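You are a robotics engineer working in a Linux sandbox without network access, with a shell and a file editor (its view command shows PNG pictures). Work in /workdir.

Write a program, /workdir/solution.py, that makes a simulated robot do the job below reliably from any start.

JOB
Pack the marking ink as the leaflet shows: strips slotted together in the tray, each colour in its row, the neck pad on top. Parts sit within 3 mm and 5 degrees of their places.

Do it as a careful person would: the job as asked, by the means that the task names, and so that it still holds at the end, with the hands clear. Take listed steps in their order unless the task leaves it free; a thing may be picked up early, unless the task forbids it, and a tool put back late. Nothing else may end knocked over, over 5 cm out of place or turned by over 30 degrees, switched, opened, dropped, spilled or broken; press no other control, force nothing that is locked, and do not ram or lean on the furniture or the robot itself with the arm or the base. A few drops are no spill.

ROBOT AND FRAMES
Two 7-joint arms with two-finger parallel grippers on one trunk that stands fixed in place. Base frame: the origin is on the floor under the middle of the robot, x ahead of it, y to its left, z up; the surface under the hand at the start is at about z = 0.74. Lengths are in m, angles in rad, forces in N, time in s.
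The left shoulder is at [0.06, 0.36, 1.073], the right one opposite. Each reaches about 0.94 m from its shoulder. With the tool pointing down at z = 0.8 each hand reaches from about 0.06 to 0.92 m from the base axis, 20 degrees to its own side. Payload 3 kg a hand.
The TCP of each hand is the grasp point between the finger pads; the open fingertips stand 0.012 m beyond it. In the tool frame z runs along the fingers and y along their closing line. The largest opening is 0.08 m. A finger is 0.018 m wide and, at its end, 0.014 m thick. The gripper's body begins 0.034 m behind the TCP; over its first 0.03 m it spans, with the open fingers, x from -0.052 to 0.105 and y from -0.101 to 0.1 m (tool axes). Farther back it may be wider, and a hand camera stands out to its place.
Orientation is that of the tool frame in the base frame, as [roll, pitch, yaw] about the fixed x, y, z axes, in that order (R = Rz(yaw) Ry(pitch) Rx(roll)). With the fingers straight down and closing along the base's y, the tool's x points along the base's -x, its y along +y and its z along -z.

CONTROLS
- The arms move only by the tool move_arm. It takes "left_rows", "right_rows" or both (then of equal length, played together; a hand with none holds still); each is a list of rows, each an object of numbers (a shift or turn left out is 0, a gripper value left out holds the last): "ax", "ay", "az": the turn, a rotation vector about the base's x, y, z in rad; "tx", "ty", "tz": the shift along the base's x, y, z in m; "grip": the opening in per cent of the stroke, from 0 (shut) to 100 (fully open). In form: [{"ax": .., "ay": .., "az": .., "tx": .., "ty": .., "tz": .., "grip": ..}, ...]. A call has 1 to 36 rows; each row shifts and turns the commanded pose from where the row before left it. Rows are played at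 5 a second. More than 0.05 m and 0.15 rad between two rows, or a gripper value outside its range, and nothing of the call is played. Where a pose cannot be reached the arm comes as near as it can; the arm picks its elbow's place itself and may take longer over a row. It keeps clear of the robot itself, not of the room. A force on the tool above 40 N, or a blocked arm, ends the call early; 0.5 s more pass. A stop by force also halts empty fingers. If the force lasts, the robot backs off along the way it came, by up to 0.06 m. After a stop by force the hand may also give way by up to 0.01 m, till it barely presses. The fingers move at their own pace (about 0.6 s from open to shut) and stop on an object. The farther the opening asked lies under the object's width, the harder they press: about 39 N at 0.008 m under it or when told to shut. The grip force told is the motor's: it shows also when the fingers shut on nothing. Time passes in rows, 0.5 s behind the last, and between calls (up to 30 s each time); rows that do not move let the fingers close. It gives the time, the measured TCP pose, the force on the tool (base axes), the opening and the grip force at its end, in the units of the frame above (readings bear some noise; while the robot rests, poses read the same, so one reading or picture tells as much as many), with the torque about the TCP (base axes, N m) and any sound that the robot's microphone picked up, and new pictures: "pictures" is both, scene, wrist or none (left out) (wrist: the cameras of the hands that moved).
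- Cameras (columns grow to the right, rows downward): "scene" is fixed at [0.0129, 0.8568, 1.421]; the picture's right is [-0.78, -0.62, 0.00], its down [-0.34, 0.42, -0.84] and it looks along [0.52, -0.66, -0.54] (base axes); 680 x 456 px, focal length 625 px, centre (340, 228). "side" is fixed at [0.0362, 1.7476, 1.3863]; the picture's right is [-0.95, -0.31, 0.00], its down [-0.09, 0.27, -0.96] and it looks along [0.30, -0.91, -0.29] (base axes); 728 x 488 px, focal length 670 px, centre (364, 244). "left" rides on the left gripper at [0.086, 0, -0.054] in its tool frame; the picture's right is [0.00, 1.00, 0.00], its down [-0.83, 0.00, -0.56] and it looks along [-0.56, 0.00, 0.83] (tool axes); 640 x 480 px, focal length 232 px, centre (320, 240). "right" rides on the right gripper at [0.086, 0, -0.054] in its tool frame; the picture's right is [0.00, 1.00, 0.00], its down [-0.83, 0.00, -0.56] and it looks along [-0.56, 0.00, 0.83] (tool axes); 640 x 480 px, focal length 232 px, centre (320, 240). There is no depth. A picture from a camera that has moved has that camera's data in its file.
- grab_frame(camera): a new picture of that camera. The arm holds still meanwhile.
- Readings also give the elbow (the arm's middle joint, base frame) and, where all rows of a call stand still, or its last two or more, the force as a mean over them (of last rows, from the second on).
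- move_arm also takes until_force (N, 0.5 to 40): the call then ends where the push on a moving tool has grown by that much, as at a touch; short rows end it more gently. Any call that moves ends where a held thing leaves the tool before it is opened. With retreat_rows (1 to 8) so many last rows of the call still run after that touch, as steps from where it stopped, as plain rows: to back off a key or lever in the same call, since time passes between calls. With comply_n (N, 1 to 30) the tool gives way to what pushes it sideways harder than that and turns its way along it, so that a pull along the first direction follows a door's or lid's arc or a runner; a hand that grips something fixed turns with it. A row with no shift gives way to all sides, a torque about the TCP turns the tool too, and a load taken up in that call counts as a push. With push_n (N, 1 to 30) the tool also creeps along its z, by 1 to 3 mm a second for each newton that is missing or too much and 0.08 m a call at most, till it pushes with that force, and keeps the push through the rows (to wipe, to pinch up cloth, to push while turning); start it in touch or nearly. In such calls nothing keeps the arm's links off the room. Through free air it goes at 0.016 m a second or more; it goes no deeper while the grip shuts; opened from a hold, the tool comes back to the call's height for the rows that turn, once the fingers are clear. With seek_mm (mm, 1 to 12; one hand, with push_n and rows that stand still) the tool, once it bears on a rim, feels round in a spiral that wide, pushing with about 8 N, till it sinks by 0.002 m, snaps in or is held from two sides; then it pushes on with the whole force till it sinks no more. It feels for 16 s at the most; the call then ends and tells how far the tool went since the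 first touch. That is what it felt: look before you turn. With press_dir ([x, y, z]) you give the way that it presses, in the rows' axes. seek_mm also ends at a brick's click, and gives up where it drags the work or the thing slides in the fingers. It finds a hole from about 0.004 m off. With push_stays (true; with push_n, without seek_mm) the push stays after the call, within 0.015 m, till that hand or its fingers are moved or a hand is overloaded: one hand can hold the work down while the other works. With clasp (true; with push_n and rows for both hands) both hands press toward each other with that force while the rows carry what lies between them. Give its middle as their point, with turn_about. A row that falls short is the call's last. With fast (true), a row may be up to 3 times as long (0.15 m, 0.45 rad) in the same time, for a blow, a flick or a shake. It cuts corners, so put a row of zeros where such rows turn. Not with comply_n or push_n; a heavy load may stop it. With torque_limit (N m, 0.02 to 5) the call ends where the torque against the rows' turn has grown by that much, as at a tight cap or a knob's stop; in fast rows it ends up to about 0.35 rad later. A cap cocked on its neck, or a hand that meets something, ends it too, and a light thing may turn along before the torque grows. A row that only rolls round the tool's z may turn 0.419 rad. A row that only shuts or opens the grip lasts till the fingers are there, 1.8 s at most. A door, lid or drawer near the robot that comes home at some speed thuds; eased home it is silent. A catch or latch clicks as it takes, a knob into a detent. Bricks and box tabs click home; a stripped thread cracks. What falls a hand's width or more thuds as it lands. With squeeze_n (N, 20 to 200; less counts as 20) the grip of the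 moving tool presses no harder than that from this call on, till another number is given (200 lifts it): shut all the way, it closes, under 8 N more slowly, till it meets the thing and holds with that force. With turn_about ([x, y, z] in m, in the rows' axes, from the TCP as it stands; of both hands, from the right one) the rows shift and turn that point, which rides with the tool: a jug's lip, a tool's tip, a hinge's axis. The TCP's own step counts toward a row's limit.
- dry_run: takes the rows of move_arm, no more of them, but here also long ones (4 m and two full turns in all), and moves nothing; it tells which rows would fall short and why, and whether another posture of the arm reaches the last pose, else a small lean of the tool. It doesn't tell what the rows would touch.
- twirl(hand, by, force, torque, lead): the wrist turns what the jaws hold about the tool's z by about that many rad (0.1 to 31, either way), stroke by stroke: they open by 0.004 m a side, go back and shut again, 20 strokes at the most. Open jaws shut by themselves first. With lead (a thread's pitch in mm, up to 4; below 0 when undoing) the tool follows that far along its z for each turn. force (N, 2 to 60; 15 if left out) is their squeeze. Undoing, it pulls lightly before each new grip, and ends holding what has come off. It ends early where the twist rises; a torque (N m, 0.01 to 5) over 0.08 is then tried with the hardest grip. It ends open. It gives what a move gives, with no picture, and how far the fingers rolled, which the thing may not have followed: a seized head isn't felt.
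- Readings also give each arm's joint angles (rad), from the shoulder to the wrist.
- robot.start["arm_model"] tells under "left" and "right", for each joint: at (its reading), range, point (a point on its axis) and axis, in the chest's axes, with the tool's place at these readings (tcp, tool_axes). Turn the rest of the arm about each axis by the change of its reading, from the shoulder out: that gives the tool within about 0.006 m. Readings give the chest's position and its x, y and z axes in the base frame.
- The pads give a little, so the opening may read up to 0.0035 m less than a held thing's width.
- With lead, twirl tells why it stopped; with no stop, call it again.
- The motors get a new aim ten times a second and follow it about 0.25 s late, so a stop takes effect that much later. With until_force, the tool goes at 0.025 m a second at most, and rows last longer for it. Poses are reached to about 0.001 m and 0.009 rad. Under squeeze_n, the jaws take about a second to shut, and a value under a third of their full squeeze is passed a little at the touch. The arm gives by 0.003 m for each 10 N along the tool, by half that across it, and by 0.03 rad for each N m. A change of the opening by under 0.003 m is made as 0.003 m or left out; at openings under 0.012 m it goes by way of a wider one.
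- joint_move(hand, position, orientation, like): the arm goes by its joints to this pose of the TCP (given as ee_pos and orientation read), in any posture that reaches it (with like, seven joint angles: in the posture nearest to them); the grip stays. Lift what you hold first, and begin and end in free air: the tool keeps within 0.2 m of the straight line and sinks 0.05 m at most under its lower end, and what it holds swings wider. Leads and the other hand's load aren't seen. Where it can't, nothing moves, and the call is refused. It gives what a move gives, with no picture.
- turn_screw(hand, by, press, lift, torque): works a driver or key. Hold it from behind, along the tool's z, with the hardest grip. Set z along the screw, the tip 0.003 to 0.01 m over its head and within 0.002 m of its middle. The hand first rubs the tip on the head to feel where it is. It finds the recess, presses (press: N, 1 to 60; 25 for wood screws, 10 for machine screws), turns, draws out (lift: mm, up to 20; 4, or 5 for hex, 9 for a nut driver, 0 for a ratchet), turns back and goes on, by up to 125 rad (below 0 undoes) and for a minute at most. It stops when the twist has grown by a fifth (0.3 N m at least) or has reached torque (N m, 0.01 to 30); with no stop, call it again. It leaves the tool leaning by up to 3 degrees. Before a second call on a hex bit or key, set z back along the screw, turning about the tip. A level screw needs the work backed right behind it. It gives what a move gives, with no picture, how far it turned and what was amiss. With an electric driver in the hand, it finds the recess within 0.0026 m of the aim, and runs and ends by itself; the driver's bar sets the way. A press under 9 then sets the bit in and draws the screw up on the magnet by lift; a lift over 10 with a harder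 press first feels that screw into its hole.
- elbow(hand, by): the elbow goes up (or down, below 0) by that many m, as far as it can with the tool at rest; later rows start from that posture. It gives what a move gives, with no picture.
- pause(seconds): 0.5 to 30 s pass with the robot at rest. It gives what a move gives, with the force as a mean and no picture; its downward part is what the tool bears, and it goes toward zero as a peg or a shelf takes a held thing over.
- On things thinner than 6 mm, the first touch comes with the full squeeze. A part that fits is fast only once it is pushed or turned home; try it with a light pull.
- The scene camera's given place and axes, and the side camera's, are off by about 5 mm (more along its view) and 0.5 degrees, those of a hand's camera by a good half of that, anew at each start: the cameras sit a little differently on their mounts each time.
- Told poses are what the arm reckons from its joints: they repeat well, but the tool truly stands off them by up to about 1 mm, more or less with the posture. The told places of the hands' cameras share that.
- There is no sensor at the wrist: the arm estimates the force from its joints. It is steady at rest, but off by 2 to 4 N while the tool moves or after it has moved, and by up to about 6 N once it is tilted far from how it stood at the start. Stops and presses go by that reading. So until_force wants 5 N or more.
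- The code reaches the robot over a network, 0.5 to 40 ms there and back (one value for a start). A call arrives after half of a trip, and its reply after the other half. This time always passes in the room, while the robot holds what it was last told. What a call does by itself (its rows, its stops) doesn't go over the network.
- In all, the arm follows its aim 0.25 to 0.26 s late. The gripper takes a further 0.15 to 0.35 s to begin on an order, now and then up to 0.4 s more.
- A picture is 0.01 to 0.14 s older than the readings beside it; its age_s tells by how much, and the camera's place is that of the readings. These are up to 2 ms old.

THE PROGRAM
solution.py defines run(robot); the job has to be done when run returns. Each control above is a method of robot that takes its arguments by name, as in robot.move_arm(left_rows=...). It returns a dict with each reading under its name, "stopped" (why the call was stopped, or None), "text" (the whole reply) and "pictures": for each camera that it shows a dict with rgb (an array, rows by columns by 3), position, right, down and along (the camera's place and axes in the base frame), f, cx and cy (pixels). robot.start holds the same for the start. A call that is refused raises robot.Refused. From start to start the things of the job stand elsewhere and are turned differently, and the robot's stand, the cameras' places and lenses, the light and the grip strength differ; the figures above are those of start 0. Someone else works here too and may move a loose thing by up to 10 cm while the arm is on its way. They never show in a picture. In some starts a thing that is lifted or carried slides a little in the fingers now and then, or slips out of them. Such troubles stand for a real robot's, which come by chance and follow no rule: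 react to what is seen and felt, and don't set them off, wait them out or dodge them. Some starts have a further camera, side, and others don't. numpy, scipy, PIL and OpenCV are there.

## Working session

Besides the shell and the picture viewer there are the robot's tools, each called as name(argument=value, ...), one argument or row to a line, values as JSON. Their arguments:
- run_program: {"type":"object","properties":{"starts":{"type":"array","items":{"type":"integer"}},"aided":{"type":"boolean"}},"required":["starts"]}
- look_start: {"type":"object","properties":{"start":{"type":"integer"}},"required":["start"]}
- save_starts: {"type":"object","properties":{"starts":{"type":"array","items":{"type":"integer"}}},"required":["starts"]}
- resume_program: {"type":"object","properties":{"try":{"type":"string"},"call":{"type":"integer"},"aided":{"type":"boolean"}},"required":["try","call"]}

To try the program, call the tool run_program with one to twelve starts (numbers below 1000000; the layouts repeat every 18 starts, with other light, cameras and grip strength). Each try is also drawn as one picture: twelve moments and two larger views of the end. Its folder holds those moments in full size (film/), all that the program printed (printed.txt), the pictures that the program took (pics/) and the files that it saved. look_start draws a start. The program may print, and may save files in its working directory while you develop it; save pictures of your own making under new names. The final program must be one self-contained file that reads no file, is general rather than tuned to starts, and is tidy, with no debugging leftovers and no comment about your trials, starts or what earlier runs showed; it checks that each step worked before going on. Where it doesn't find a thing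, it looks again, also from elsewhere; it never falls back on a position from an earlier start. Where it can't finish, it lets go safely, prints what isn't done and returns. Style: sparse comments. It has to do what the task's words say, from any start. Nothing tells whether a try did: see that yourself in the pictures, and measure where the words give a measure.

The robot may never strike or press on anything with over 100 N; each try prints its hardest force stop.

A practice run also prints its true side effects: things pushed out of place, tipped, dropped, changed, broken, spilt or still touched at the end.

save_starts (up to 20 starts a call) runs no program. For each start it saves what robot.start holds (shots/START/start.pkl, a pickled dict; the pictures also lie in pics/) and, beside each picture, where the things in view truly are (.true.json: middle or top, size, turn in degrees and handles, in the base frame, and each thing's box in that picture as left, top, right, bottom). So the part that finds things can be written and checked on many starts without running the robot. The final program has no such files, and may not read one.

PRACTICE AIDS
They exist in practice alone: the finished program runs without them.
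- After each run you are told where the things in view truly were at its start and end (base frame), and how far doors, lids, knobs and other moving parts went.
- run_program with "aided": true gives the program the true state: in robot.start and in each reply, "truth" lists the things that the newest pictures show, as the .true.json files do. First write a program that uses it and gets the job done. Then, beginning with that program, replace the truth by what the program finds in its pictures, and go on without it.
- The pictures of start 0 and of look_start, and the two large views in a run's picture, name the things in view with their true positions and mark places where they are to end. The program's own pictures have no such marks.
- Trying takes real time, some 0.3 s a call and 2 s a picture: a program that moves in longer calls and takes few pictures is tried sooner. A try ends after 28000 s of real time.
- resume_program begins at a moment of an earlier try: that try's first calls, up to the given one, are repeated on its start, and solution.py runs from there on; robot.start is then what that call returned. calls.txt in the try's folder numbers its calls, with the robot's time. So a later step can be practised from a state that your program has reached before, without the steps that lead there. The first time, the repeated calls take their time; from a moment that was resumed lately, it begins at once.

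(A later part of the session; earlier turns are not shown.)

```bash
cd /workdir && wc -l src/*.py && cat src/a_geom.py src/b_things.py
```

```text
   90 src/a_geom.py
  200 src/b_things.py
  239 src/c_see.py
  148 src/d_hand.py
  158 src/e_job.py
  413 src/f_job.py
   85 src/z_debug.py
 1333 total
"""Pack the marking ink: divider strips, bottles by colour, neck pad. Sees with the wrist cameras only."""
import collections
import copy
import itertools

import cv2
import numpy as np
from scipy.spatial import Delaunay, cKDTree
from scipy.spatial.transform import Rotation

TABLE = 0.74
PITCH = 0.047
RIM = 0.07
STRIP_HEIGHT = 0.066
BOTTLE_HEIGHT = 0.096
INKS = ("black", "blue", "red", "green")
PARTS = {"long strip": 2, "short strip": 3, **{ink + " bottle": 3 for ink in INKS}, "neck pad": 1}
DOWN = np.diag([-1.0, 1.0, -1.0])


class Trouble(Exception):
    """A step did not work; it may be tried again."""


# ---------------------------------------------------------------- geometry

def wrap(angle):
    return (angle + np.pi) % (2 * np.pi) - np.pi


def ramp(x, zero, one):
    return np.clip((x - zero) / (one - zero), 0, 1)


def frame(position=(0, 0, 0), turn=(0, 0, 0)):
    T = np.eye(4)
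    T[:3, :3] = Rotation.from_rotvec(turn).as_matrix()
    T[:3, 3] = position
    return T


def flat(x, y, z, yaw=0.0):
    return frame((x, y, z), (0, 0, yaw))


def tool(position, yaw=0.0, lean=0.0, roll=0.0):
    """Fingers down; at yaw 0 the camera is on the robot's side, and lean tips the fingers away from it."""
    T = frame(position)
    T[:3, :3] = Rotation.from_euler("ZYX", [yaw, -lean, roll]).as_matrix() @ DOWN
    return T


def moved(T, dx=0.0, dy=0.0, dz=0.0):
    return frame((dx, dy, dz)) @ T


def apply(T, points):
    return np.asarray(points) @ T[:3, :3].T + T[:3, 3]


def inverse(T):
    return np.linalg.inv(T)


def twist(T):
    return np.r_[T[:3, 3], Rotation.from_matrix(T[:3, :3]).as_rotvec()]


def heading(T):
    return np.arctan2(T[1, 0], T[0, 0])


def apart(A, B):
    return np.linalg.norm(A[:3, 3] - B[:3, 3])


def grid(xs, ys, zs):
    return np.array(list(itertools.product(xs, ys, zs)), float)


def lathe(profile, count=24):
    a = np.linspace(0, 2 * np.pi, count, endpoint=False)
    return np.vstack([np.c_[r * np.cos(a), r * np.sin(a), np.full(count, z)] for r, z in profile])


def border(hx, hy, z, step):
    xs, ys = (np.linspace(-h, h, int(2 * h / step) + 2) for h in (hx, hy))
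    return np.vstack([grid(xs, (-hy, hy), [z]), grid((-hx, hx), ys[1:-1], [z])])


# ---------------------------------------------------------------- the things

# The tool's pose in the thing's frame, its cost, and the openings: on the thing, to take it and to let it go.
Grasp = collections.namedtuple("Grasp", "T cost width wide narrow")


class Thing:
    """A rigid thing. parts: convex point sets that make its outline; marks: (tint, points, weight)
    that a coarse search scores; hull: points that the hands keep clear of; turns: its symmetry;
    slack: how far a fit may move it; entry: how far it slides in to its place."""
    parts = marks = hull = grasps = ()
    yaws = np.radians(np.arange(0, 180, 3))
    turns = (0, np.pi)
    slack = (.05, .05, 0, 0, 0, .5)
    lie = np.eye(4)
    T = None

    @property
    def xy(self):
        return self.T[:2, 3]

    @property
    def bulk(self):
        return np.vstack([self.hull, *self.parts])

    def at(self, T):
        other = copy.copy(self)
        other.T = T
        return other

    def judged(self, points, eye):
        """Which points of the outline can be relied on when seen from the eye."""
        return np.ones(len(points), bool)

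    def rims(self, eye):
        """Points on the edges of its holes as seen from the eye, and the edges' directions."""
        return np.zeros((2, 0, 3))

    def variants(self, T):
        return [T @ flat(0, 0, 0, turn) for turn in self.turns]

    def like(self, T, former):
        """The pose, among those that look like T, that is turned most like the former one."""
        return T if former is None else max(self.variants(T), key=lambda V: np.trace(V[:3, :3].T @ former[:3, :3]))


class Tray(Thing):
    name, tint = "tray", "card"
    parts = [grid((-.0965, .0965), (-.073, .073), (0, RIM))]
    marks = [("tray", border(.090, .067, RIM, .03), 1), ("tray", border(.090, .067, 0, .03), 1),
             ("tray", border(.106, .083, RIM, .03), -.7), ("tray", border(.106, .083, 0, .03), -.3)]
    hull = np.vstack([border(.0965, .073, z, .008) for z in (.01, .03, .05, RIM)])

    def covers(self, point):
        return np.all(abs(apply(inverse(self.T), point)[:2]) < (.0965, .073))


class Pad(Thing):
    name, tint, entry = "neck pad", "card", .03
    holes = grid(PITCH * (np.arange(4) - 1.5), PITCH * (np.arange(3) - 1), [.004])
    parts = [grid((-.0965, .0965), (-.073, .073), (0, .004))] + [
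        grid((s * .0935, s * .0965), (-.073, .073), (0, .0297)) for s in (-1, 1)]
    marks = [("card", grid(PITCH * (np.arange(5) - 2) * .96, (-.067, -.0235, .0235, .067), [.004]), 1),
             ("card", grid(PITCH * (np.arange(3) - 1), PITCH * (np.arange(3) - 1), [.004]), .5),
             ("card", holes, -1.2), ("card", grid(np.linspace(-.08, .08, 5), (-.082, .082), [.004]), -.3)]
    hull = np.vstack([border(.0965, .073, .004, .01), grid((-.095, .095), np.linspace(-.072, .072, 19), [.03])])
    # By a flap, where the inner finger will come down between two caps.
    grasps = [Grasp(tool((.095, y, .023), yaw, lean), 2 * abs(lean), .003, .018, .0125)
              for lean in (0, -.15, .15, -.3) for y in (-PITCH / 2, PITCH / 2) for yaw in (-np.pi / 2, np.pi / 2)]

    def judged(self, points, eye):
        """On the tray only the near edges of the holes stand out."""
        if self.T is None or self.T[2, 3] < TABLE + RIM / 2:
            return super().judged(points, eye)
        return np.all(abs(points[:, :2]) < (.09, .07), 1) & (points[:, 2] > 0)

    def rims(self, eye):
        out = np.tile(lathe([(.0154, 0)], 16), (len(self.holes), 1))
        points = np.repeat(self.holes, 16, 0) + out
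        points[((eye - points) * out).sum(1) < 0, 2] = 0
        return points, np.cross((0, 0, 1), out)


class Strip(Thing):
    tint, entry = "card", STRIP_HEIGHT

    def __init__(self, long, slot=None):
        self.name, self.slot = "long strip" if long else "short strip", slot
        self.half = half = .0915 if long else .068
        faces = (-.0015, .0015)
        self.parts = [np.vstack([grid((-half, half), faces, (.006, STRIP_HEIGHT - .006)),
                                 grid((.0035 - half, half - .0035), faces, (0, STRIP_HEIGHT))])]
        self.hull = grid(np.linspace(-half, half, 24), [0], (0, .03, STRIP_HEIGHT))
        self.grasps = [Grasp(tool((x, 0, STRIP_HEIGHT - depth), 0, lean), 2 * abs(lean) + 30 * abs(x), .003, .016, .014)
                       for x in ((0, -.0235, .0235, -.06, .06) if long else (0, -PITCH, PITCH))
                       for lean, depth in ((0, .009), (-.15, .008), (.12, .006), (-.3, .005), (-.4, .004))]


class Rack(Thing):
    name, tint = "strip rack", "brown"
    yaws = np.radians(np.arange(0, 360, 3))
    turns = (0,)
    stand = [grid((-.0695, .0695), (-.1, .1), (0, .012))] + [
        grid((s * .0605, s * .0685), (-.1, .1), (0, .032)) for s in (-1, 1)]
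    hull = np.vstack([border(.0685, .1, .032, .008), grid(np.linspace(-.05, .05, 7), np.linspace(-.1, .1, 13), [.012])])

    def __init__(self):
        self.strips = [Strip(k > 2, flat(0, .04 * (k - 2), .012)) for k in range(5)]

    @property
    def parts(self):
        return self.stand + [apply(strip.slot, strip.parts[0]) for strip in self.strips]

    @property
    def marks(self):
        return [("brown", border(.062, .094, .01, .03), 1), ("brown", border(.08, .112, .01, .03), -.7),
                ("rack", border(.064, .094, .03, .03), .5), ("tray", grid((-.04, 0, .04), (-.06, 0, .06), [.03]), -1)] + [
            ("card", apply(strip.slot, grid(np.linspace(-1, 1, 5) * (strip.half - .008), [0], [.058])), .14)
            for strip in self.strips]


class Bottle(Thing):
    entry, yaws = STRIP_HEIGHT, [0.0]
    turns = np.radians(np.arange(0, 360, 7.5))
    parts = [lathe([(.019, 0), (.02, .002), (.02, .052), (.0185, .058), (.015, .0625), (.0095, .0655)]),
             lathe([(.0095, .065), (.0095, .078)]), lathe([(.012, .077), (.012, BOTTLE_HEIGHT)])]
    hull = lathe([(.02, 0), (.02, .018), (.02, .036), (.02, .055), (.012, .08), (.012, BOTTLE_HEIGHT)], 12)
    # By the cap, or last by the body. The steep leans are for far bottles and for those that lie.
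    grasps = [Grasp(tool((0, 0, .088), 0, lean) @ frame((0, 0, -.005 * (abs(lean) > 1.3))), 2 * abs(lean), .024, .038, .032)
              for lean in (0, .12, -.15, -.3, -.42, -.6, .6, -.8, .8, 1, -1.2, 1.2, -1.35, 1.35, -1.57, 1.57)]
    grasps += [Grasp(tool((0, 0, z), 0, lean) @ frame((0, 0, -.005)), 2 * abs(lean), .04, .054, .048)
               for z, lean in ((.035, -1.57), (.035, 1.57), (.012, -2), (.012, -2.3))]

    def __init__(self, ink, T=None):
        self.T, self.tint, self.name = T, ink, ink + " bottle"
        self.marks = [(ink, lathe([(.007, .095)], 6), 1), (ink, lathe([(.013, .055)], 6), 1),
                      (ink, lathe([(.024, .095)], 10), -.8), (ink, lathe([(.032, .055)], 10), -.7)]

    @property
    def upright(self):
        return self.T is None or self.T[2, 2] > .99

    @property
    def slack(self):
        return .05, .05, 0, 0, 0, 0 if self.upright else .5

    @property
    def middle(self):
        return apply(self.T, (0, 0, BOTTLE_HEIGHT / 2))

    def judged(self, points, eye):
        """The pale label hides the outline of the body, and from above that of the foot too."""
        return (points[:, 2] > .048) | (points[:, 2] < .004) & (np.hypot(*eye[:2]) > .47 * eye[2])


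def tipped(tilt, height):
    """The pose of a bottle that is tilted by that angle, with its shoulder at that height over the origin."""
    return frame((0, 0, height), (0, tilt, 0)) @ frame((0, 0, -.055))


class FallenBottle(Bottle):
    """What the search looks for when a bottle no longer stands on the table."""
    yaws = np.radians(np.arange(0, 360, 15))
    lies = [tipped(np.radians(tilt), height) for tilt, height in (
        (90, .02), (90, .045), (90, .09), (90, .12), (65, .045), (65, .095), (30, .065), (30, .11), (0, .065), (0, .125))]

    def __init__(self, ink, lie):
        super().__init__(ink)
        self.lie = lie
        self.marks = [(name, apply(lie, grid([0], ys, zs)), weight) for name, ys, zs, weight in (
            (ink, [0], (.06, .07, .08, .09), 1), (ink, (-.012, .012), [.052], .8), (ink, [0], [.115], -.4),
            (ink, (-.024, .024), (.075, .09), -.8), ("bare", (-.01, .01), (.003, .02, .035), -.4))]


def on_sheet(us, vs):
    """Points of the leaflet, which leans back by 30 degrees; u to its reader's right, v up the slant."""
    return np.array([(v * .5, -u, v * .866) for u in us for v in vs])


class Leaflet(Thing):
    """Known by its 'from above' panel, whose middle is at u = 0."""
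    name, tint = "leaflet", "print"
    yaws = np.radians(np.arange(-60, 61, 4))
    turns = (0,)
    rows = [on_sheet([u], (.0305, .0525, .0745)) for u in (-.033, -.011, .011, .033)]
    parts = [on_sheet((-.045, .045), (.019, .087))]
    marks = [("ink", np.vstack(rows), 1.5), ("card", on_sheet((-.022, 0, .022), (.0415, .0635)), .7),
             ("print", on_sheet((-.04, -.02, 0, .02, .04), (.024, .082)), .5),
             ("print", on_sheet((-.053, .053), (.0305, .0525, .0745)), -1),
             ("print", on_sheet((-.03, 0, .03), (.011, .095)), -1)]
    hull = on_sheet(np.linspace(-.315, .113, 36), np.linspace(0, .31, 28))


class Place:
    """Where a part belongs, in the tray's frame."""

    def __init__(self, name, at):
        self.name, self.at, self.part = name, at, None
```

```bash
cd /workdir && cat src/c_see.py src/d_hand.py
```

```text
# ---------------------------------------------------------------- seeing

def finger_parts(opening):
    """The two fingers in the tool frame, with some margin."""
    parts = []
    for side in (-1, 1):
        for sections in (((.013, 0, .015), (-.013, 0, .017)), ((-.008, .004, .018), (-.036, .008, .04))):
            parts.append(np.vstack([grid((-.011, .011), side * (opening / 2 + np.array([inner, outer])), [z])
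                                    for z, inner, outer in sections]))
    return parts


class Mount:
    """How a hand's camera truly sits, relative to its told place."""

    def __init__(self):
        self.T = np.eye(4)
        self.swell = 0.0


class View:
    def __init__(self, picture, mount, tool_pose, opening):
        self.mount, self.tool, self.opening = mount, tool_pose, opening
        u, _, vt = np.linalg.svd(np.c_[picture["right"], picture["down"], picture["along"]])
        self.told = frame(picture["position"])
        self.told[:3, :3] = u @ vt
        self.f = picture["f"]
        self.centre = np.array([picture["cx"], picture["cy"]]) - .5
        rgb = cv2.GaussianBlur(np.asarray(picture["rgb"], np.float32), (0, 0), .7)
        self.size = rgb.shape[:2]
        upper = rgb[:self.size[0] * 5 // 8:4, ::4].reshape(-1, 3)
        pale = upper.min(1)
        low, high = np.percentile(pale, [80, 97])
        self.rgb = rgb / np.median(upper[(pale >= low) & (pale <= high)], 0)
        self.tints = {}
        hand = [apply(tool_pose, p) for p in finger_parts(opening)]
        blind = cv2.dilate(self.paint(hand), np.ones((13, 13), np.uint8))
        blind[int(self.project(apply(tool_pose, [(.031, 0, -.034)]))[0, 1]):] = 1
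        self.free = 1 - blind.astype(np.float32)

    @property
    def T(self):
        return self.told @ self.mount.T

    def project(self, points):
        q = apply(inverse(self.T), points)
        return self.centre + self.f * q[:, :2] / np.maximum(q[:, 2:], .01)

    def paint(self, parts):
        mask = np.zeros(self.size, np.uint8)
        for part in parts:
            cv2.fillConvexPoly(mask, cv2.convexHull((self.project(part) * 8).round().astype(np.int32)), 1, 8, 3)
        return mask

    def behind(self, parts):
        """The same view without the pixels that these parts cover."""
        other = copy.copy(self)
        other.free = self.free * (1 - cv2.dilate(self.paint(parts), np.ones((9, 9), np.uint8)))
        return other

    def tint(self, name):
        """How much each pixel looks like the named material, 0 to 1."""
        if not self.tints:
            r, g, b = cv2.split(np.log(self.rgb + .03))
            warm, light = r - g, (r + g + b) / 3
            chroma, hue = np.hypot(warm, g - b), np.arctan2(g - b, warm)

            def hued(degrees, width, strength):
                off = np.degrees(abs(wrap(hue - np.float32(np.radians(degrees)))))
                return ramp(chroma, .6 * strength, strength) * ramp(off, 1.4 * width, width)

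            t = dict(card=hued(57, 20, .28), red=hued(3, 18, .55), green=hued(150, 25, .32), blue=hued(-115, 25, .4),
                     black=ramp(chroma, .2, .12) * ramp(light, -.45, -.8),
                     rack=hued(18, 24, .17) * ramp(chroma, .6, .45) * ramp(light, -.4, -.7),
                     bare=ramp(chroma, .2, .12) * ramp(light, -.65, -.4))
            t["tray"] = t["card"] * ramp(warm, .25, .3)
            t["brown"] = np.minimum(t["card"] + t["rack"], 1)
            t["ink"] = t["red"] + t["green"] + t["blue"]
            t["print"] = 1 - t["bare"]
            self.tints.update(t)
        return self.tints[name]

    def read(self, name, points):
        """The tint at these points, and whether each is in sight."""
        uv = self.project(points)
        return sample(self.tint(name), uv), sample(self.free, uv) > .9

    def outline(self, thing, T):
        """Points along the thing's outline in this view: in its own frame, in pixels, and outward normals."""
        world = [apply(T, part) for part in thing.parts]
        covered, eye = self.paint(world).astype(np.float32), (inverse(T) @ self.T)[:3, 3]
        rims, ways = thing.rims(eye)
        found = [np.c_[rims, square(self.project(apply(T, rims + .01 * ways)) - self.project(apply(T, rims)))]]
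        for part, points in zip(thing.parts, world):
            uv = self.project(points)
            ring = cv2.convexHull(uv.astype(np.float32), returnPoints=False)[:, 0]
            ring = np.r_[ring, ring[0]]
            along = np.diff(uv[ring], axis=0)
            length = np.maximum(np.linalg.norm(along, axis=1), 1e-6)
            ends = np.r_[0, np.cumsum(length)]
            at = np.arange(1, ends[-1], max(2.5, ends[-1] / 500))
            k = np.searchsorted(ends, at) - 1
            share = ((at - ends[k]) / length[k])[:, None]
            own, normal = part[ring[k]] * (1 - share) + part[ring[k + 1]] * share, square(along[k])
            found.append(np.c_[own, normal][sample(covered, self.project(apply(T, own)) + 2.2 * normal) < .2])
        own, normal = np.split(np.vstack(found), [3], axis=1)
        points = apply(T, own)
        uv = self.project(points)
        keep = thing.judged(own, eye) & (apply(inverse(self.T), points)[:, 2] > .02)
        keep &= (sample(self.free, uv + 3 * normal) > .9) & (sample(self.free, uv - 3 * normal) > .9)
        return own[keep], uv[keep], normal[keep]

    def edges(self, name, uv, normal, reach):
        """For each outline point: how far out the edge of that tint lies (nan if none), and whether bare
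        table shows where the thing should be."""
        steps = np.arange(-reach - 3, reach + 3.01, .5)
        spots = uv[:, None] + normal[:, None] * steps[:, None]
        colour, tint = sample(self.rgb, spots), sample(self.tint(name), spots)
        steps = steps[6:-6]
        slope = np.linalg.norm(colour[:, 2:] - colour[:, :-2], axis=2)
        before, here, after = slope[:, 4:-6], slope[:, 5:-5], slope[:, 6:-4]
        inside = np.max([tint[:, k:k - 12] for k in range(4)], 0)
        change = inside - np.minimum(tint[:, 9:-3], tint[:, 10:-2])
        peak = (here >= before) & (here >= after) & (change > .45) & (here > .02)
        score = peak * change * np.sqrt(here) * (1 - .4 * abs(steps) / reach)
        k, i = score.argmax(1), np.arange(len(uv))
        a, b, c = before[i, k], here[i, k], after[i, k]
        offset = steps[k] + .25 * (c - a) / np.maximum(2 * b - a - c, 1e-6)
        bare = sample(self.tint("bare"), uv - 2 * normal) > .6
        return np.where(score[i, k] > 0, offset, np.nan), bare


def sample(image, uv):
    spots = np.asarray(uv, np.float32).reshape(len(uv), -1, 2) if len(uv) else np.zeros((1, 1, 2), np.float32)
    values = cv2.remap(image, spots, None, cv2.INTER_LINEAR, borderValue=0)[:len(uv)]
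    return values.reshape(uv.shape[:-1] + image.shape[2:])


def square(along):
    """Unit normals of these directions in a picture."""
    return along[:, ::-1] * (1, -1) / np.maximum(np.linalg.norm(along, axis=1, keepdims=True), 1e-9)


class Match:
    """A fitted pose; hits: outline points that agree; share: their part of those in sight; clash: the
    part that lies over bare table instead."""

    def __init__(self, T, hits, total, bare):
        self.T, self.hits = T, hits
        self.share, self.clash = hits / max(total, 1), bare / max(hits + bare, 1)

    @property
    def good(self):
        return self.hits >= 20 and self.share > .35 and self.clash < .27 and self.share - self.clash > .2

    @property
    def merit(self):
        return (self.share - self.clash) * self.hits ** .3


def fit(thing, views, T, slack=None, about=None, reaches=(10, 6, 3, 2, 2), mount=None):
    """Move T till the thing's outline lies on the edges in the views. slack: how far it may be off, along
    and round the axes of about. With mount, that camera's seat and the swell of its edges are fitted too."""
    start = F = frame(T[:3, 3]) if about is None else about
    link = inverse(F) @ T
    prior = np.r_[slack or thing.slack, (.004,) * 3 + (.006,) * 3 + (.3,) if mount else (0,) * 7]
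    free = prior > 0
    for reach in reaches:
        rows, errors, limits, total, bare = [], [], [], 0, 0
        for view in views:
            own, uv, normal = view.outline(thing, F @ link)
            offset, empty = view.edges(thing.tint, uv, normal, reach)
            ok, seen = np.isfinite(offset), inverse(view.T) @ F
            limit = .7 + .0003 * view.f / apply(seen @ link, own)[:, 2]
            total += len(own)
            bare += np.sum(empty & ~(abs(offset) < limit + .3))
            p, normal = apply(link, own[ok]), normal[ok]
            q = apply(seen, p)
            g = view.f / q[:, 2:] * np.c_[normal, -(normal * q[:, :2]).sum(1) / q[:, 2]]
            h = g @ seen[:3, :3]
            camera = np.c_[-g, -np.cross(q, g), np.ones(len(q))] * (view.mount is mount)
            rows.append(np.c_[h, np.cross(p, h), camera])
            errors.append(offset[ok] - view.mount.swell)
            limits.append(limit[ok])
        J, e = np.vstack(rows)[:, free], np.concatenate(errors)
        sofar = np.r_[twist(inverse(start) @ F), (*twist(mount.T), mount.swell) if mount else (0,) * 7][free]
        stiff, x = 1 / prior[free] ** 2, np.zeros(free.sum())
        for scale in (reach, reach / 2, reach / 4, reach / 5):
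            w = 1 / (1 + ((e - J @ x) / scale) ** 2) ** 2
            H = J.T @ (J * w[:, None]) + np.diag(stiff)
            x = np.linalg.solve(H, J.T @ (w * e) - stiff * sofar)
        step = np.zeros(13)
        step[free] = x
        F = F @ frame(step[:3], step[3:6])
        if mount:
            mount.T = mount.T @ frame(step[6:9], step[9:12])
            mount.swell += step[12]
    return Match(F @ link, int(np.sum(abs(e - J @ x) < np.concatenate(limits))), total, bare)


def search(thing, views, area=((.15, 1.1), (-.7, .8)), count=4, z=TABLE, cell=.004):
    """Likely poses of the thing on the table, best first, from tints seen at its marks."""
    edge = int(.16 / cell)
    corner = np.array(area)[:, 0] - edge * cell
    shape = (np.diff(area)[:, 0] / cell).astype(int) + 1
    maps = {}

    def layer(name, height):
        if (name, height) not in maps:
            total, weight = 0, .3
            for view in views:
                plane = inverse(view.T)[:3] @ [[0, cell, corner[0]], [cell, 0, corner[1]], [0, 0, z + height], [0, 0, 1]]
                lens = np.array([[view.f, 0, view.centre[0]], [0, view.f, view.centre[1]], [0, 0, 1]])
                both = np.dstack([view.tint(name) * view.free, view.free])
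                both = cv2.warpPerspective(both, lens @ plane, tuple(int(n) for n in shape[::-1] + 2 * edge),
                                           flags=cv2.INTER_LINEAR | cv2.WARP_INVERSE_MAP)
                rows, columns = np.indices(both.shape[:2])
                ahead = plane[2] @ (0, 0, 1) + plane[2, 0] * columns + plane[2, 1] * rows > .03
                total, weight = total + both[..., 0] * ahead, weight + both[..., 1] * ahead
            maps[name, height] = cv2.GaussianBlur((total / weight).astype(np.float32), (0, 0), .6)
        return maps[name, height]

    best, turned = np.full(shape, -9, np.float32), np.zeros(shape)
    for yaw in thing.yaws:
        score = np.zeros(shape, np.float32)
        for name, points, weight in thing.marks:
            for x, y, height in apply(flat(0, 0, 0, yaw), points):
                i, j = edge + round(x / cell), edge + round(y / cell)
                score += layer(name, round(height * 200) / 200)[i:i + shape[0], j:j + shape[1]] * (weight / len(points))
        turned[score > best] = yaw
        best = np.maximum(best, score)
    poses = []
    while len(poses) < count and best.max() > .3:
        i, j = np.unravel_index(best.argmax(), shape)
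        poses.append(flat(*(corner + cell * (edge + np.array([i, j]))), z, turned[i, j]) @ thing.lie)
        cv2.circle(best, (int(j), int(i)), int(.025 / cell), 0, -1)
    return poses


# ---------------------------------------------------------------- the hands

def hand_boxes(opening):
    """Middles and half sizes of boxes round the hand in the tool frame: the body first, then the fingers."""
    boxes = [((-.052, -.101, -.064), (.105, .101, -.034)), ((-.07, -.11, -.3), (.12, .11, -.064))]
    for side in (-1, 1):
        for thick, back, tip in ((.014, -.012, .012), (.02, -.024, -.012), (.03, -.034, -.024)):
            boxes.append(((-.009, side * opening / 2, back), (.009, side * (opening / 2 + thick), tip)))
    boxes = np.array(boxes)
    return boxes.mean(1), abs(boxes[:, 1] - boxes[:, 0]) / 2


def clearance(T, opening, points):
    """Least distance between the hand at T and the points or the table, up to 0.03."""
    middle, half = hand_boxes(opening)
    least = np.min(apply(T, middle)[:, 2] - half @ abs(T[2, :3])) - TABLE
    points = (points - T[:3, 3]) @ T[:3, :3]
    points = points[np.all(abs(points - (.025, 0, -.14)) < (.13, .145, .19), 1)]
    least = min(least, .03)
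    if len(points):
        out = abs(points - middle[:, None]) - half[:, None]
        least = min(least, np.min(np.linalg.norm(np.maximum(out, 0), axis=2) + np.minimum(out.max(2), 0)))
    return least


class Hand:
    def __init__(self, robot, name):
        self.robot, self.name = robot, name
        self.side = 1 if name == "left" else -1
        self.shoulder = np.array([.06, .36 * self.side, 1.073])
        self.rest = tool((.33, .5 * self.side, 1.12))
        self.mount = Mount()
        self.reply = robot.start
        self.aim = self.T
        self.load = self.grasp = self.origin = None

    @property
    def T(self):
        T = frame(self.reply[self.name + "_ee_pos"])
        T[:3, :3] = Rotation.from_euler("xyz", self.reply[self.name + "_orientation"]).as_matrix()
        return T

    @property
    def opening(self):
        return self.reply[self.name + "_grip_width"]

    @property
    def holding(self):
        return self.load is not None and max(self.grasp.width - .0035, .001) < self.opening < self.grasp.width + .002

    def bearing(self, position):
        return np.arctan2(position[1] - self.shoulder[1], position[0] - self.shoulder[0])

    def coordinates(self, T):
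        """Position, yaw, lean and roll, with the yaw unwrapped about the middle of the last joint's range."""
        yaw, pitch, roll = Rotation.from_matrix(T[:3, :3] @ DOWN).as_euler("ZYX")
        middle = self.bearing(T[:3, 3]) - self.side * np.pi / 4
        return np.r_[T[:3, 3], middle + wrap(yaw - middle), -pitch, roll]

    def stretch(self, T):
        """Distance from the shoulder to the wrist's centre."""
        z = T[:3, 2]
        back = self.shoulder - (T[:3, 3] - .207 * z)
        across = back - (back @ z) * z
        return np.linalg.norm(back - .088 * across / max(np.linalg.norm(across), 1e-6))

    def strain(self, T):
        """How awkward the pose is for the arm; inf if it is out of reach."""
        stretch = self.stretch(T)
        turn = wrap(heading(T @ np.diag([-1, 1, -1, 1])) - self.bearing(T[:3, 3]) + self.side * np.pi / 4)
        if stretch > .711 or abs(turn) > 2.65 or T[2, 2] > -.17:
            return np.inf
        return (1.5 * ramp(stretch, .66, .711) ** 2 + ramp(stretch, .27, .17) + ramp(abs(turn), 2.1, 2.65)
                + .08 * abs(turn - self.side * np.pi / 4) + 4 * abs(T[2, 1]))

    def between(self, A, B, shift=.04, turn=.13):
        a, b = self.coordinates(A), self.coordinates(B)
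        count = int(max(np.linalg.norm((b - a)[:3]) / shift, np.linalg.norm((b - a)[3:]) * 1.1 / turn)) + 1
        return [tool(c[:3], *c[3:]) for c in np.linspace(a, b, count + 1)[1:]]

    @staticmethod
    def rows(poses):
        keys = ("tx", "ty", "tz", "ax", "ay", "az")
        return [dict(zip(keys, map(float, np.r_[B[:3, 3] - A[:3, 3], twist(B @ inverse(A))[3:]])))
                for A, B in zip(poses, poses[1:])]

    def reaches(self, goals):
        poses = [self.aim]
        for goal in goals:
            poses += self.between(poses[-1], goal, .4, .8)
        try:
            return "every row is in reach" in self.robot.dry_run(**{self.name + "_rows": self.rows(poses)})["text"]
        except self.robot.Refused:
            return False

    def send(self, rows, **options):
        self.reply = self.robot.move_arm(**{self.name + "_rows": rows}, **options)

    def go(self, *goals, opening=None, look=False):
        """Move through free air, halting for a row at each goal."""
        poses = [self.aim]
        for goal in goals:
            poses += self.between(poses[-1], goal) + [goal]
        rows = self.rows(poses)
        if opening is not None:
            rows[max(len(rows) - 5, 0)]["grip"] = opening / .0008
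        for first in range(0, len(rows), 36):
            last = look and first + 36 >= len(rows)
            self.send(rows[first:first + 36], **({"pictures": "wrist"} if last else {}))
            if self.reply["stopped"]:
                self.aim = self.T
                raise Trouble(self.reply["stopped"])
        off = twist(inverse(goals[-1]) @ self.T)
        if np.linalg.norm(off[:3]) > .004 or np.linalg.norm(off[3:]) > .03:
            self.aim = self.T
            raise Trouble("the arm fell short")
        self.aim = goals[-1] @ frame(.7 * off[:3], .7 * off[3:])
        return self.view() if look else None

    def feel(self, goal, force=8, look=False):
        """Move straight and slowly till something is touched; gives the distance that was left."""
        start, way = self.aim[:3, 3], goal[:3, 3] - self.aim[:3, 3]
        rows = self.rows([self.aim] + self.between(self.aim, goal) + [goal])
        self.send(rows, until_force=force, **({"pictures": "wrist"} if look else {}))
        self.aim = goal
        if not self.reply["stopped"]:
            return 0.0
        if "row's line" not in self.reply["stopped"]:
            self.aim = self.T
            raise Trouble(self.reply["stopped"])
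        left = way * (1 - (self.T[:3, 3] - start) @ way / (way @ way))
        self.aim = moved(goal, *-left)
        return np.linalg.norm(left)

    def grip(self, opening):
        self.send([{"grip": opening / .0008}])

    def view(self):
        pictures = self.reply.get("pictures") or {}
        if self.name not in pictures or self.reply is self.robot.start:
            pictures = self.robot.grab_frame(camera=self.name)["pictures"]
        return View(pictures[self.name], self.mount, self.T, self.opening)

    def unmasked(self, view):
        """The view without what the load hides."""
        return view.behind([apply(view.tool @ inverse(self.grasp.T), p) for p in self.load.parts]) if self.load else view
```

```bash
cd /workdir && cat src/e_job.py
```

```text
# ---------------------------------------------------------------- what is where

class Bench:
    """The poses of all things, and the places in the tray, stage by stage."""

    def __init__(self):
        self.tray, self.rack, self.pad, self.leaflet = Tray(), Rack(), Pad(), Leaflet()
        self.bottles, self.stages = [], []
        self.held = self.worktop = None

    @property
    def places(self):
        return [place for stage in self.stages for place in stage]

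    @property
    def packed(self):
        return [place.part for place in self.places if place.part]

    @property
    def loose(self):
        for strip in self.rack.strips:
            strip.T = None if self.rack.T is None else self.rack.T @ strip.slot
        return [thing for thing in (*self.rack.strips, *self.bottles, self.pad)
                if thing.T is not None and thing is not self.held and thing not in self.packed]

    def missing(self, name):
        return PARTS[name] - sum(thing.name == name for thing in self.loose + self.packed + [self.held] if thing)

    def things(self, *but):
        for place in self.places:
            if place.part:
                place.part.T = self.tray.T @ place.at
        return [thing for thing in (self.tray, self.rack, self.leaflet, *self.loose, *self.packed)
                if thing.T is not None and thing not in but]

    def obstacles(self, *but):
        return np.vstack([np.zeros((0, 3))] + [apply(thing.T, thing.hull) for thing in self.things(*but)])

    def on_worktop(self, points):
        return np.all([self.worktop.find_simplex(points[:, :2] + off) >= 0 for off in lathe([(.02, 0)], 6)[:, :2]], 0)

    def free_spots(self, room, *but):
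        """Well spread poses on the table with that much room round them, the roomy and central ones first."""
        spots = grid(np.arange(.2, 1, .015), np.arange(-.7, .7, .015), [TABLE])
        taken = [self.obstacles(*but)] + [apply(thing.T, self.pad.holes) for thing in (self.tray, self.pad)]
        gap = cKDTree(np.vstack(taken)[:, :2]).query(spots[:, :2])[0]
        appeal = 3 * np.minimum(gap, .1) - np.hypot(spots[:, 0] - .5, spots[:, 1])
        free, chosen = (gap > room) & self.on_worktop(spots), []
        for spot in spots[free][np.argsort(-appeal[free])]:
            if all(np.linalg.norm(spot - other) > .06 for other in chosen):
                chosen.append(spot)
        return [frame(spot) for spot in chosen]

    def locate(self, thing, views):
        """Find the thing where it was, or else by a search."""
        matches = [] if thing.T is None else [fit(thing, views, thing.T)]
        if not any(m.good and m.share > .6 for m in matches):
            matches += [fit(thing.at(T), views, T) for T in search(thing, views, count=3)]
        best = max((m for m in matches if m.good), key=lambda m: m.merit, default=None)
        if best:
            thing.T = thing.like(best.T, thing.T)
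        return best

    def refresh(self, thing, view, within):
        """Fit a thing anew that should not have moved by more than that."""
        match = fit(thing, [view], thing.T)
        if not match.good or np.linalg.norm(apply(match.T, thing.hull) - apply(thing.T, thing.hull), axis=1).max() > within:
            raise Trouble(f"the {thing.name} is not where it was")
        thing.T = match.T

    def add_bottles(self, ink, matches):
        for match in sorted((m for m in matches if m.good), key=lambda m: -m.merit):
            axis = match.T[:3, 2]
            T = frame(apply(match.T, (0, 0, .055)), (0, 0, np.arctan2(axis[1], axis[0])))
            bottle = Bottle(ink, T @ tipped(np.arccos(axis[2]) if axis[2] < .99 else 0, 0))
            in_cell = bottle.upright and self.tray.covers(bottle.middle) and bottle.T[2, 3] < TABLE + .02
            others = [thing for thing in self.things() if isinstance(thing, Bottle)]
            if (self.missing(bottle.name) and not in_cell and bottle.middle[2] > TABLE + .014
                    and all(np.linalg.norm(bottle.middle - other.middle) > .03 for other in others)):
                self.bottles.append(bottle)

    def find_bottles(self, views):
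        self.bottles = []
        for ink in INKS:
            model = Bottle(ink)
            if self.missing(model.name):
                self.add_bottles(ink, [fit(model, views, T, reaches=(5, 3, 2)) for T in search(model, views, count=8)])
        for ink in INKS:
            if self.missing(ink + " bottle"):
                known = [apply(b.T, part) for b in self.things() if isinstance(b, Bottle) for part in b.parts]
                rest = [view.behind(known) for view in views]
                poses = [T for lie in FallenBottle.lies for T in search(FallenBottle(ink, lie), rest, count=2)]
                self.add_bottles(ink, [fit(Bottle(ink), rest, T, (.02,) * 3 + (.3,) * 3, frame(apply(T, (0, 0, .055))),
                                           (8, 5, 3, 2, 2)) for T in poses])

    def find_in_tray(self, views):
        """Look for missing parts at the empty places, where they may have dropped in."""
        for place in self.places:
            T = self.tray.T @ place.at
            if place.name.endswith("strip"):
                strip = Strip(place.name == "long strip")
                if not place.part and self.missing(place.name) and any(shows_strip(v, strip, T) for v in views):
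                    place.part = strip
            for bottle in (Bottle(ink, T) for ink in INKS if place.name.endswith("bottle")):
                if not place.part and self.missing(bottle.name) and shows_cap(views, bottle, T):
                    if bottle.name == place.name:
                        place.part = bottle
                    else:
                        self.bottles.append(bottle)

    def take_stock(self, views):
        """Update every pose from the views; tells whether all things were found."""
        things = [self.tray, self.leaflet] + [self.rack] * bool(self.rack.strips)
        things += [self.pad] * (self.pad is not self.held and self.pad not in self.packed)
        found = [self.locate(thing, views) for thing in things]
        if found[0]:
            self.find_bottles(views)
            self.find_in_tray(views)
        return all(found) and not any(map(self.missing, PARTS))

    def read_leaflet(self, views):
        """The order of the colours, from left to right in the leaflet's view from above."""
        votes = np.zeros((4, 4))
        for (i, row), (j, ink), view in itertools.product(enumerate(Leaflet.rows), enumerate(INKS), views):
            tint, seen = view.read(ink, apply(self.leaflet.T, row))
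            votes[i, j] += tint[seen].sum()
        order = max(itertools.permutations(range(4)), key=lambda order: votes[range(4), order].sum())
        if np.sum(votes.argmax(1) == order) < 3:
            raise Trouble("the leaflet can't be read")
        return [INKS[j] for j in order]

    def lay_out(self, order):
        self.worktop = Delaunay(np.vstack([p[p[:, 2] < TABLE + .02, :2] for p in [self.obstacles()]]))
        self.tray.T = self.tray.like(self.tray.T, self.leaflet.T @ flat(0, 0, 0, -np.pi / 2))
        self.stages = [[Place("long strip", flat(0, y, .004)) for y in (-PITCH / 2, PITCH / 2)],
                       [Place("short strip", flat(x, 0, .004, np.pi / 2)) for x in (-PITCH, 0, PITCH)]]
        self.stages += [[Place(ink + " bottle", flat(PITCH * (k - 1.5), y, .004)) for y in (-PITCH, 0, PITCH)]
                        for k, ink in enumerate(order)]
        self.stages += [[Place("neck pad", flat(0, 0, RIM))]]


def shows_strip(view, strip, T):
    """Whether the strip's top edge shows as a bright ridge."""
    xs, light, best = np.linspace(.006 - strip.half, strip.half - .006, 40), view.rgb.mean(2), 0
    for y in np.linspace(-.001, .001, 5):
        lines = [view.project(apply(T, grid(xs, [y + side], [STRIP_HEIGHT]))) for side in (-.0035, 0, .0035)]
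        left, top, right = (sample(light, line) for line in lines)
        seen = sample(view.free, lines[1]) > .9
        best = max(best, np.sum((top > 1.08 * np.maximum(left, right)) & seen) / max(seen.sum(), 10))
    return best > .4


def shows_cap(views, bottle, T):
    readings = [view.read(bottle.tint, apply(T, lathe([(.006, .09), (.005, .095)], 8))) for view in views]
    tint, seen = map(np.concatenate, zip(*readings))
    return seen.sum() >= 4 and tint[seen].mean() > .6
```

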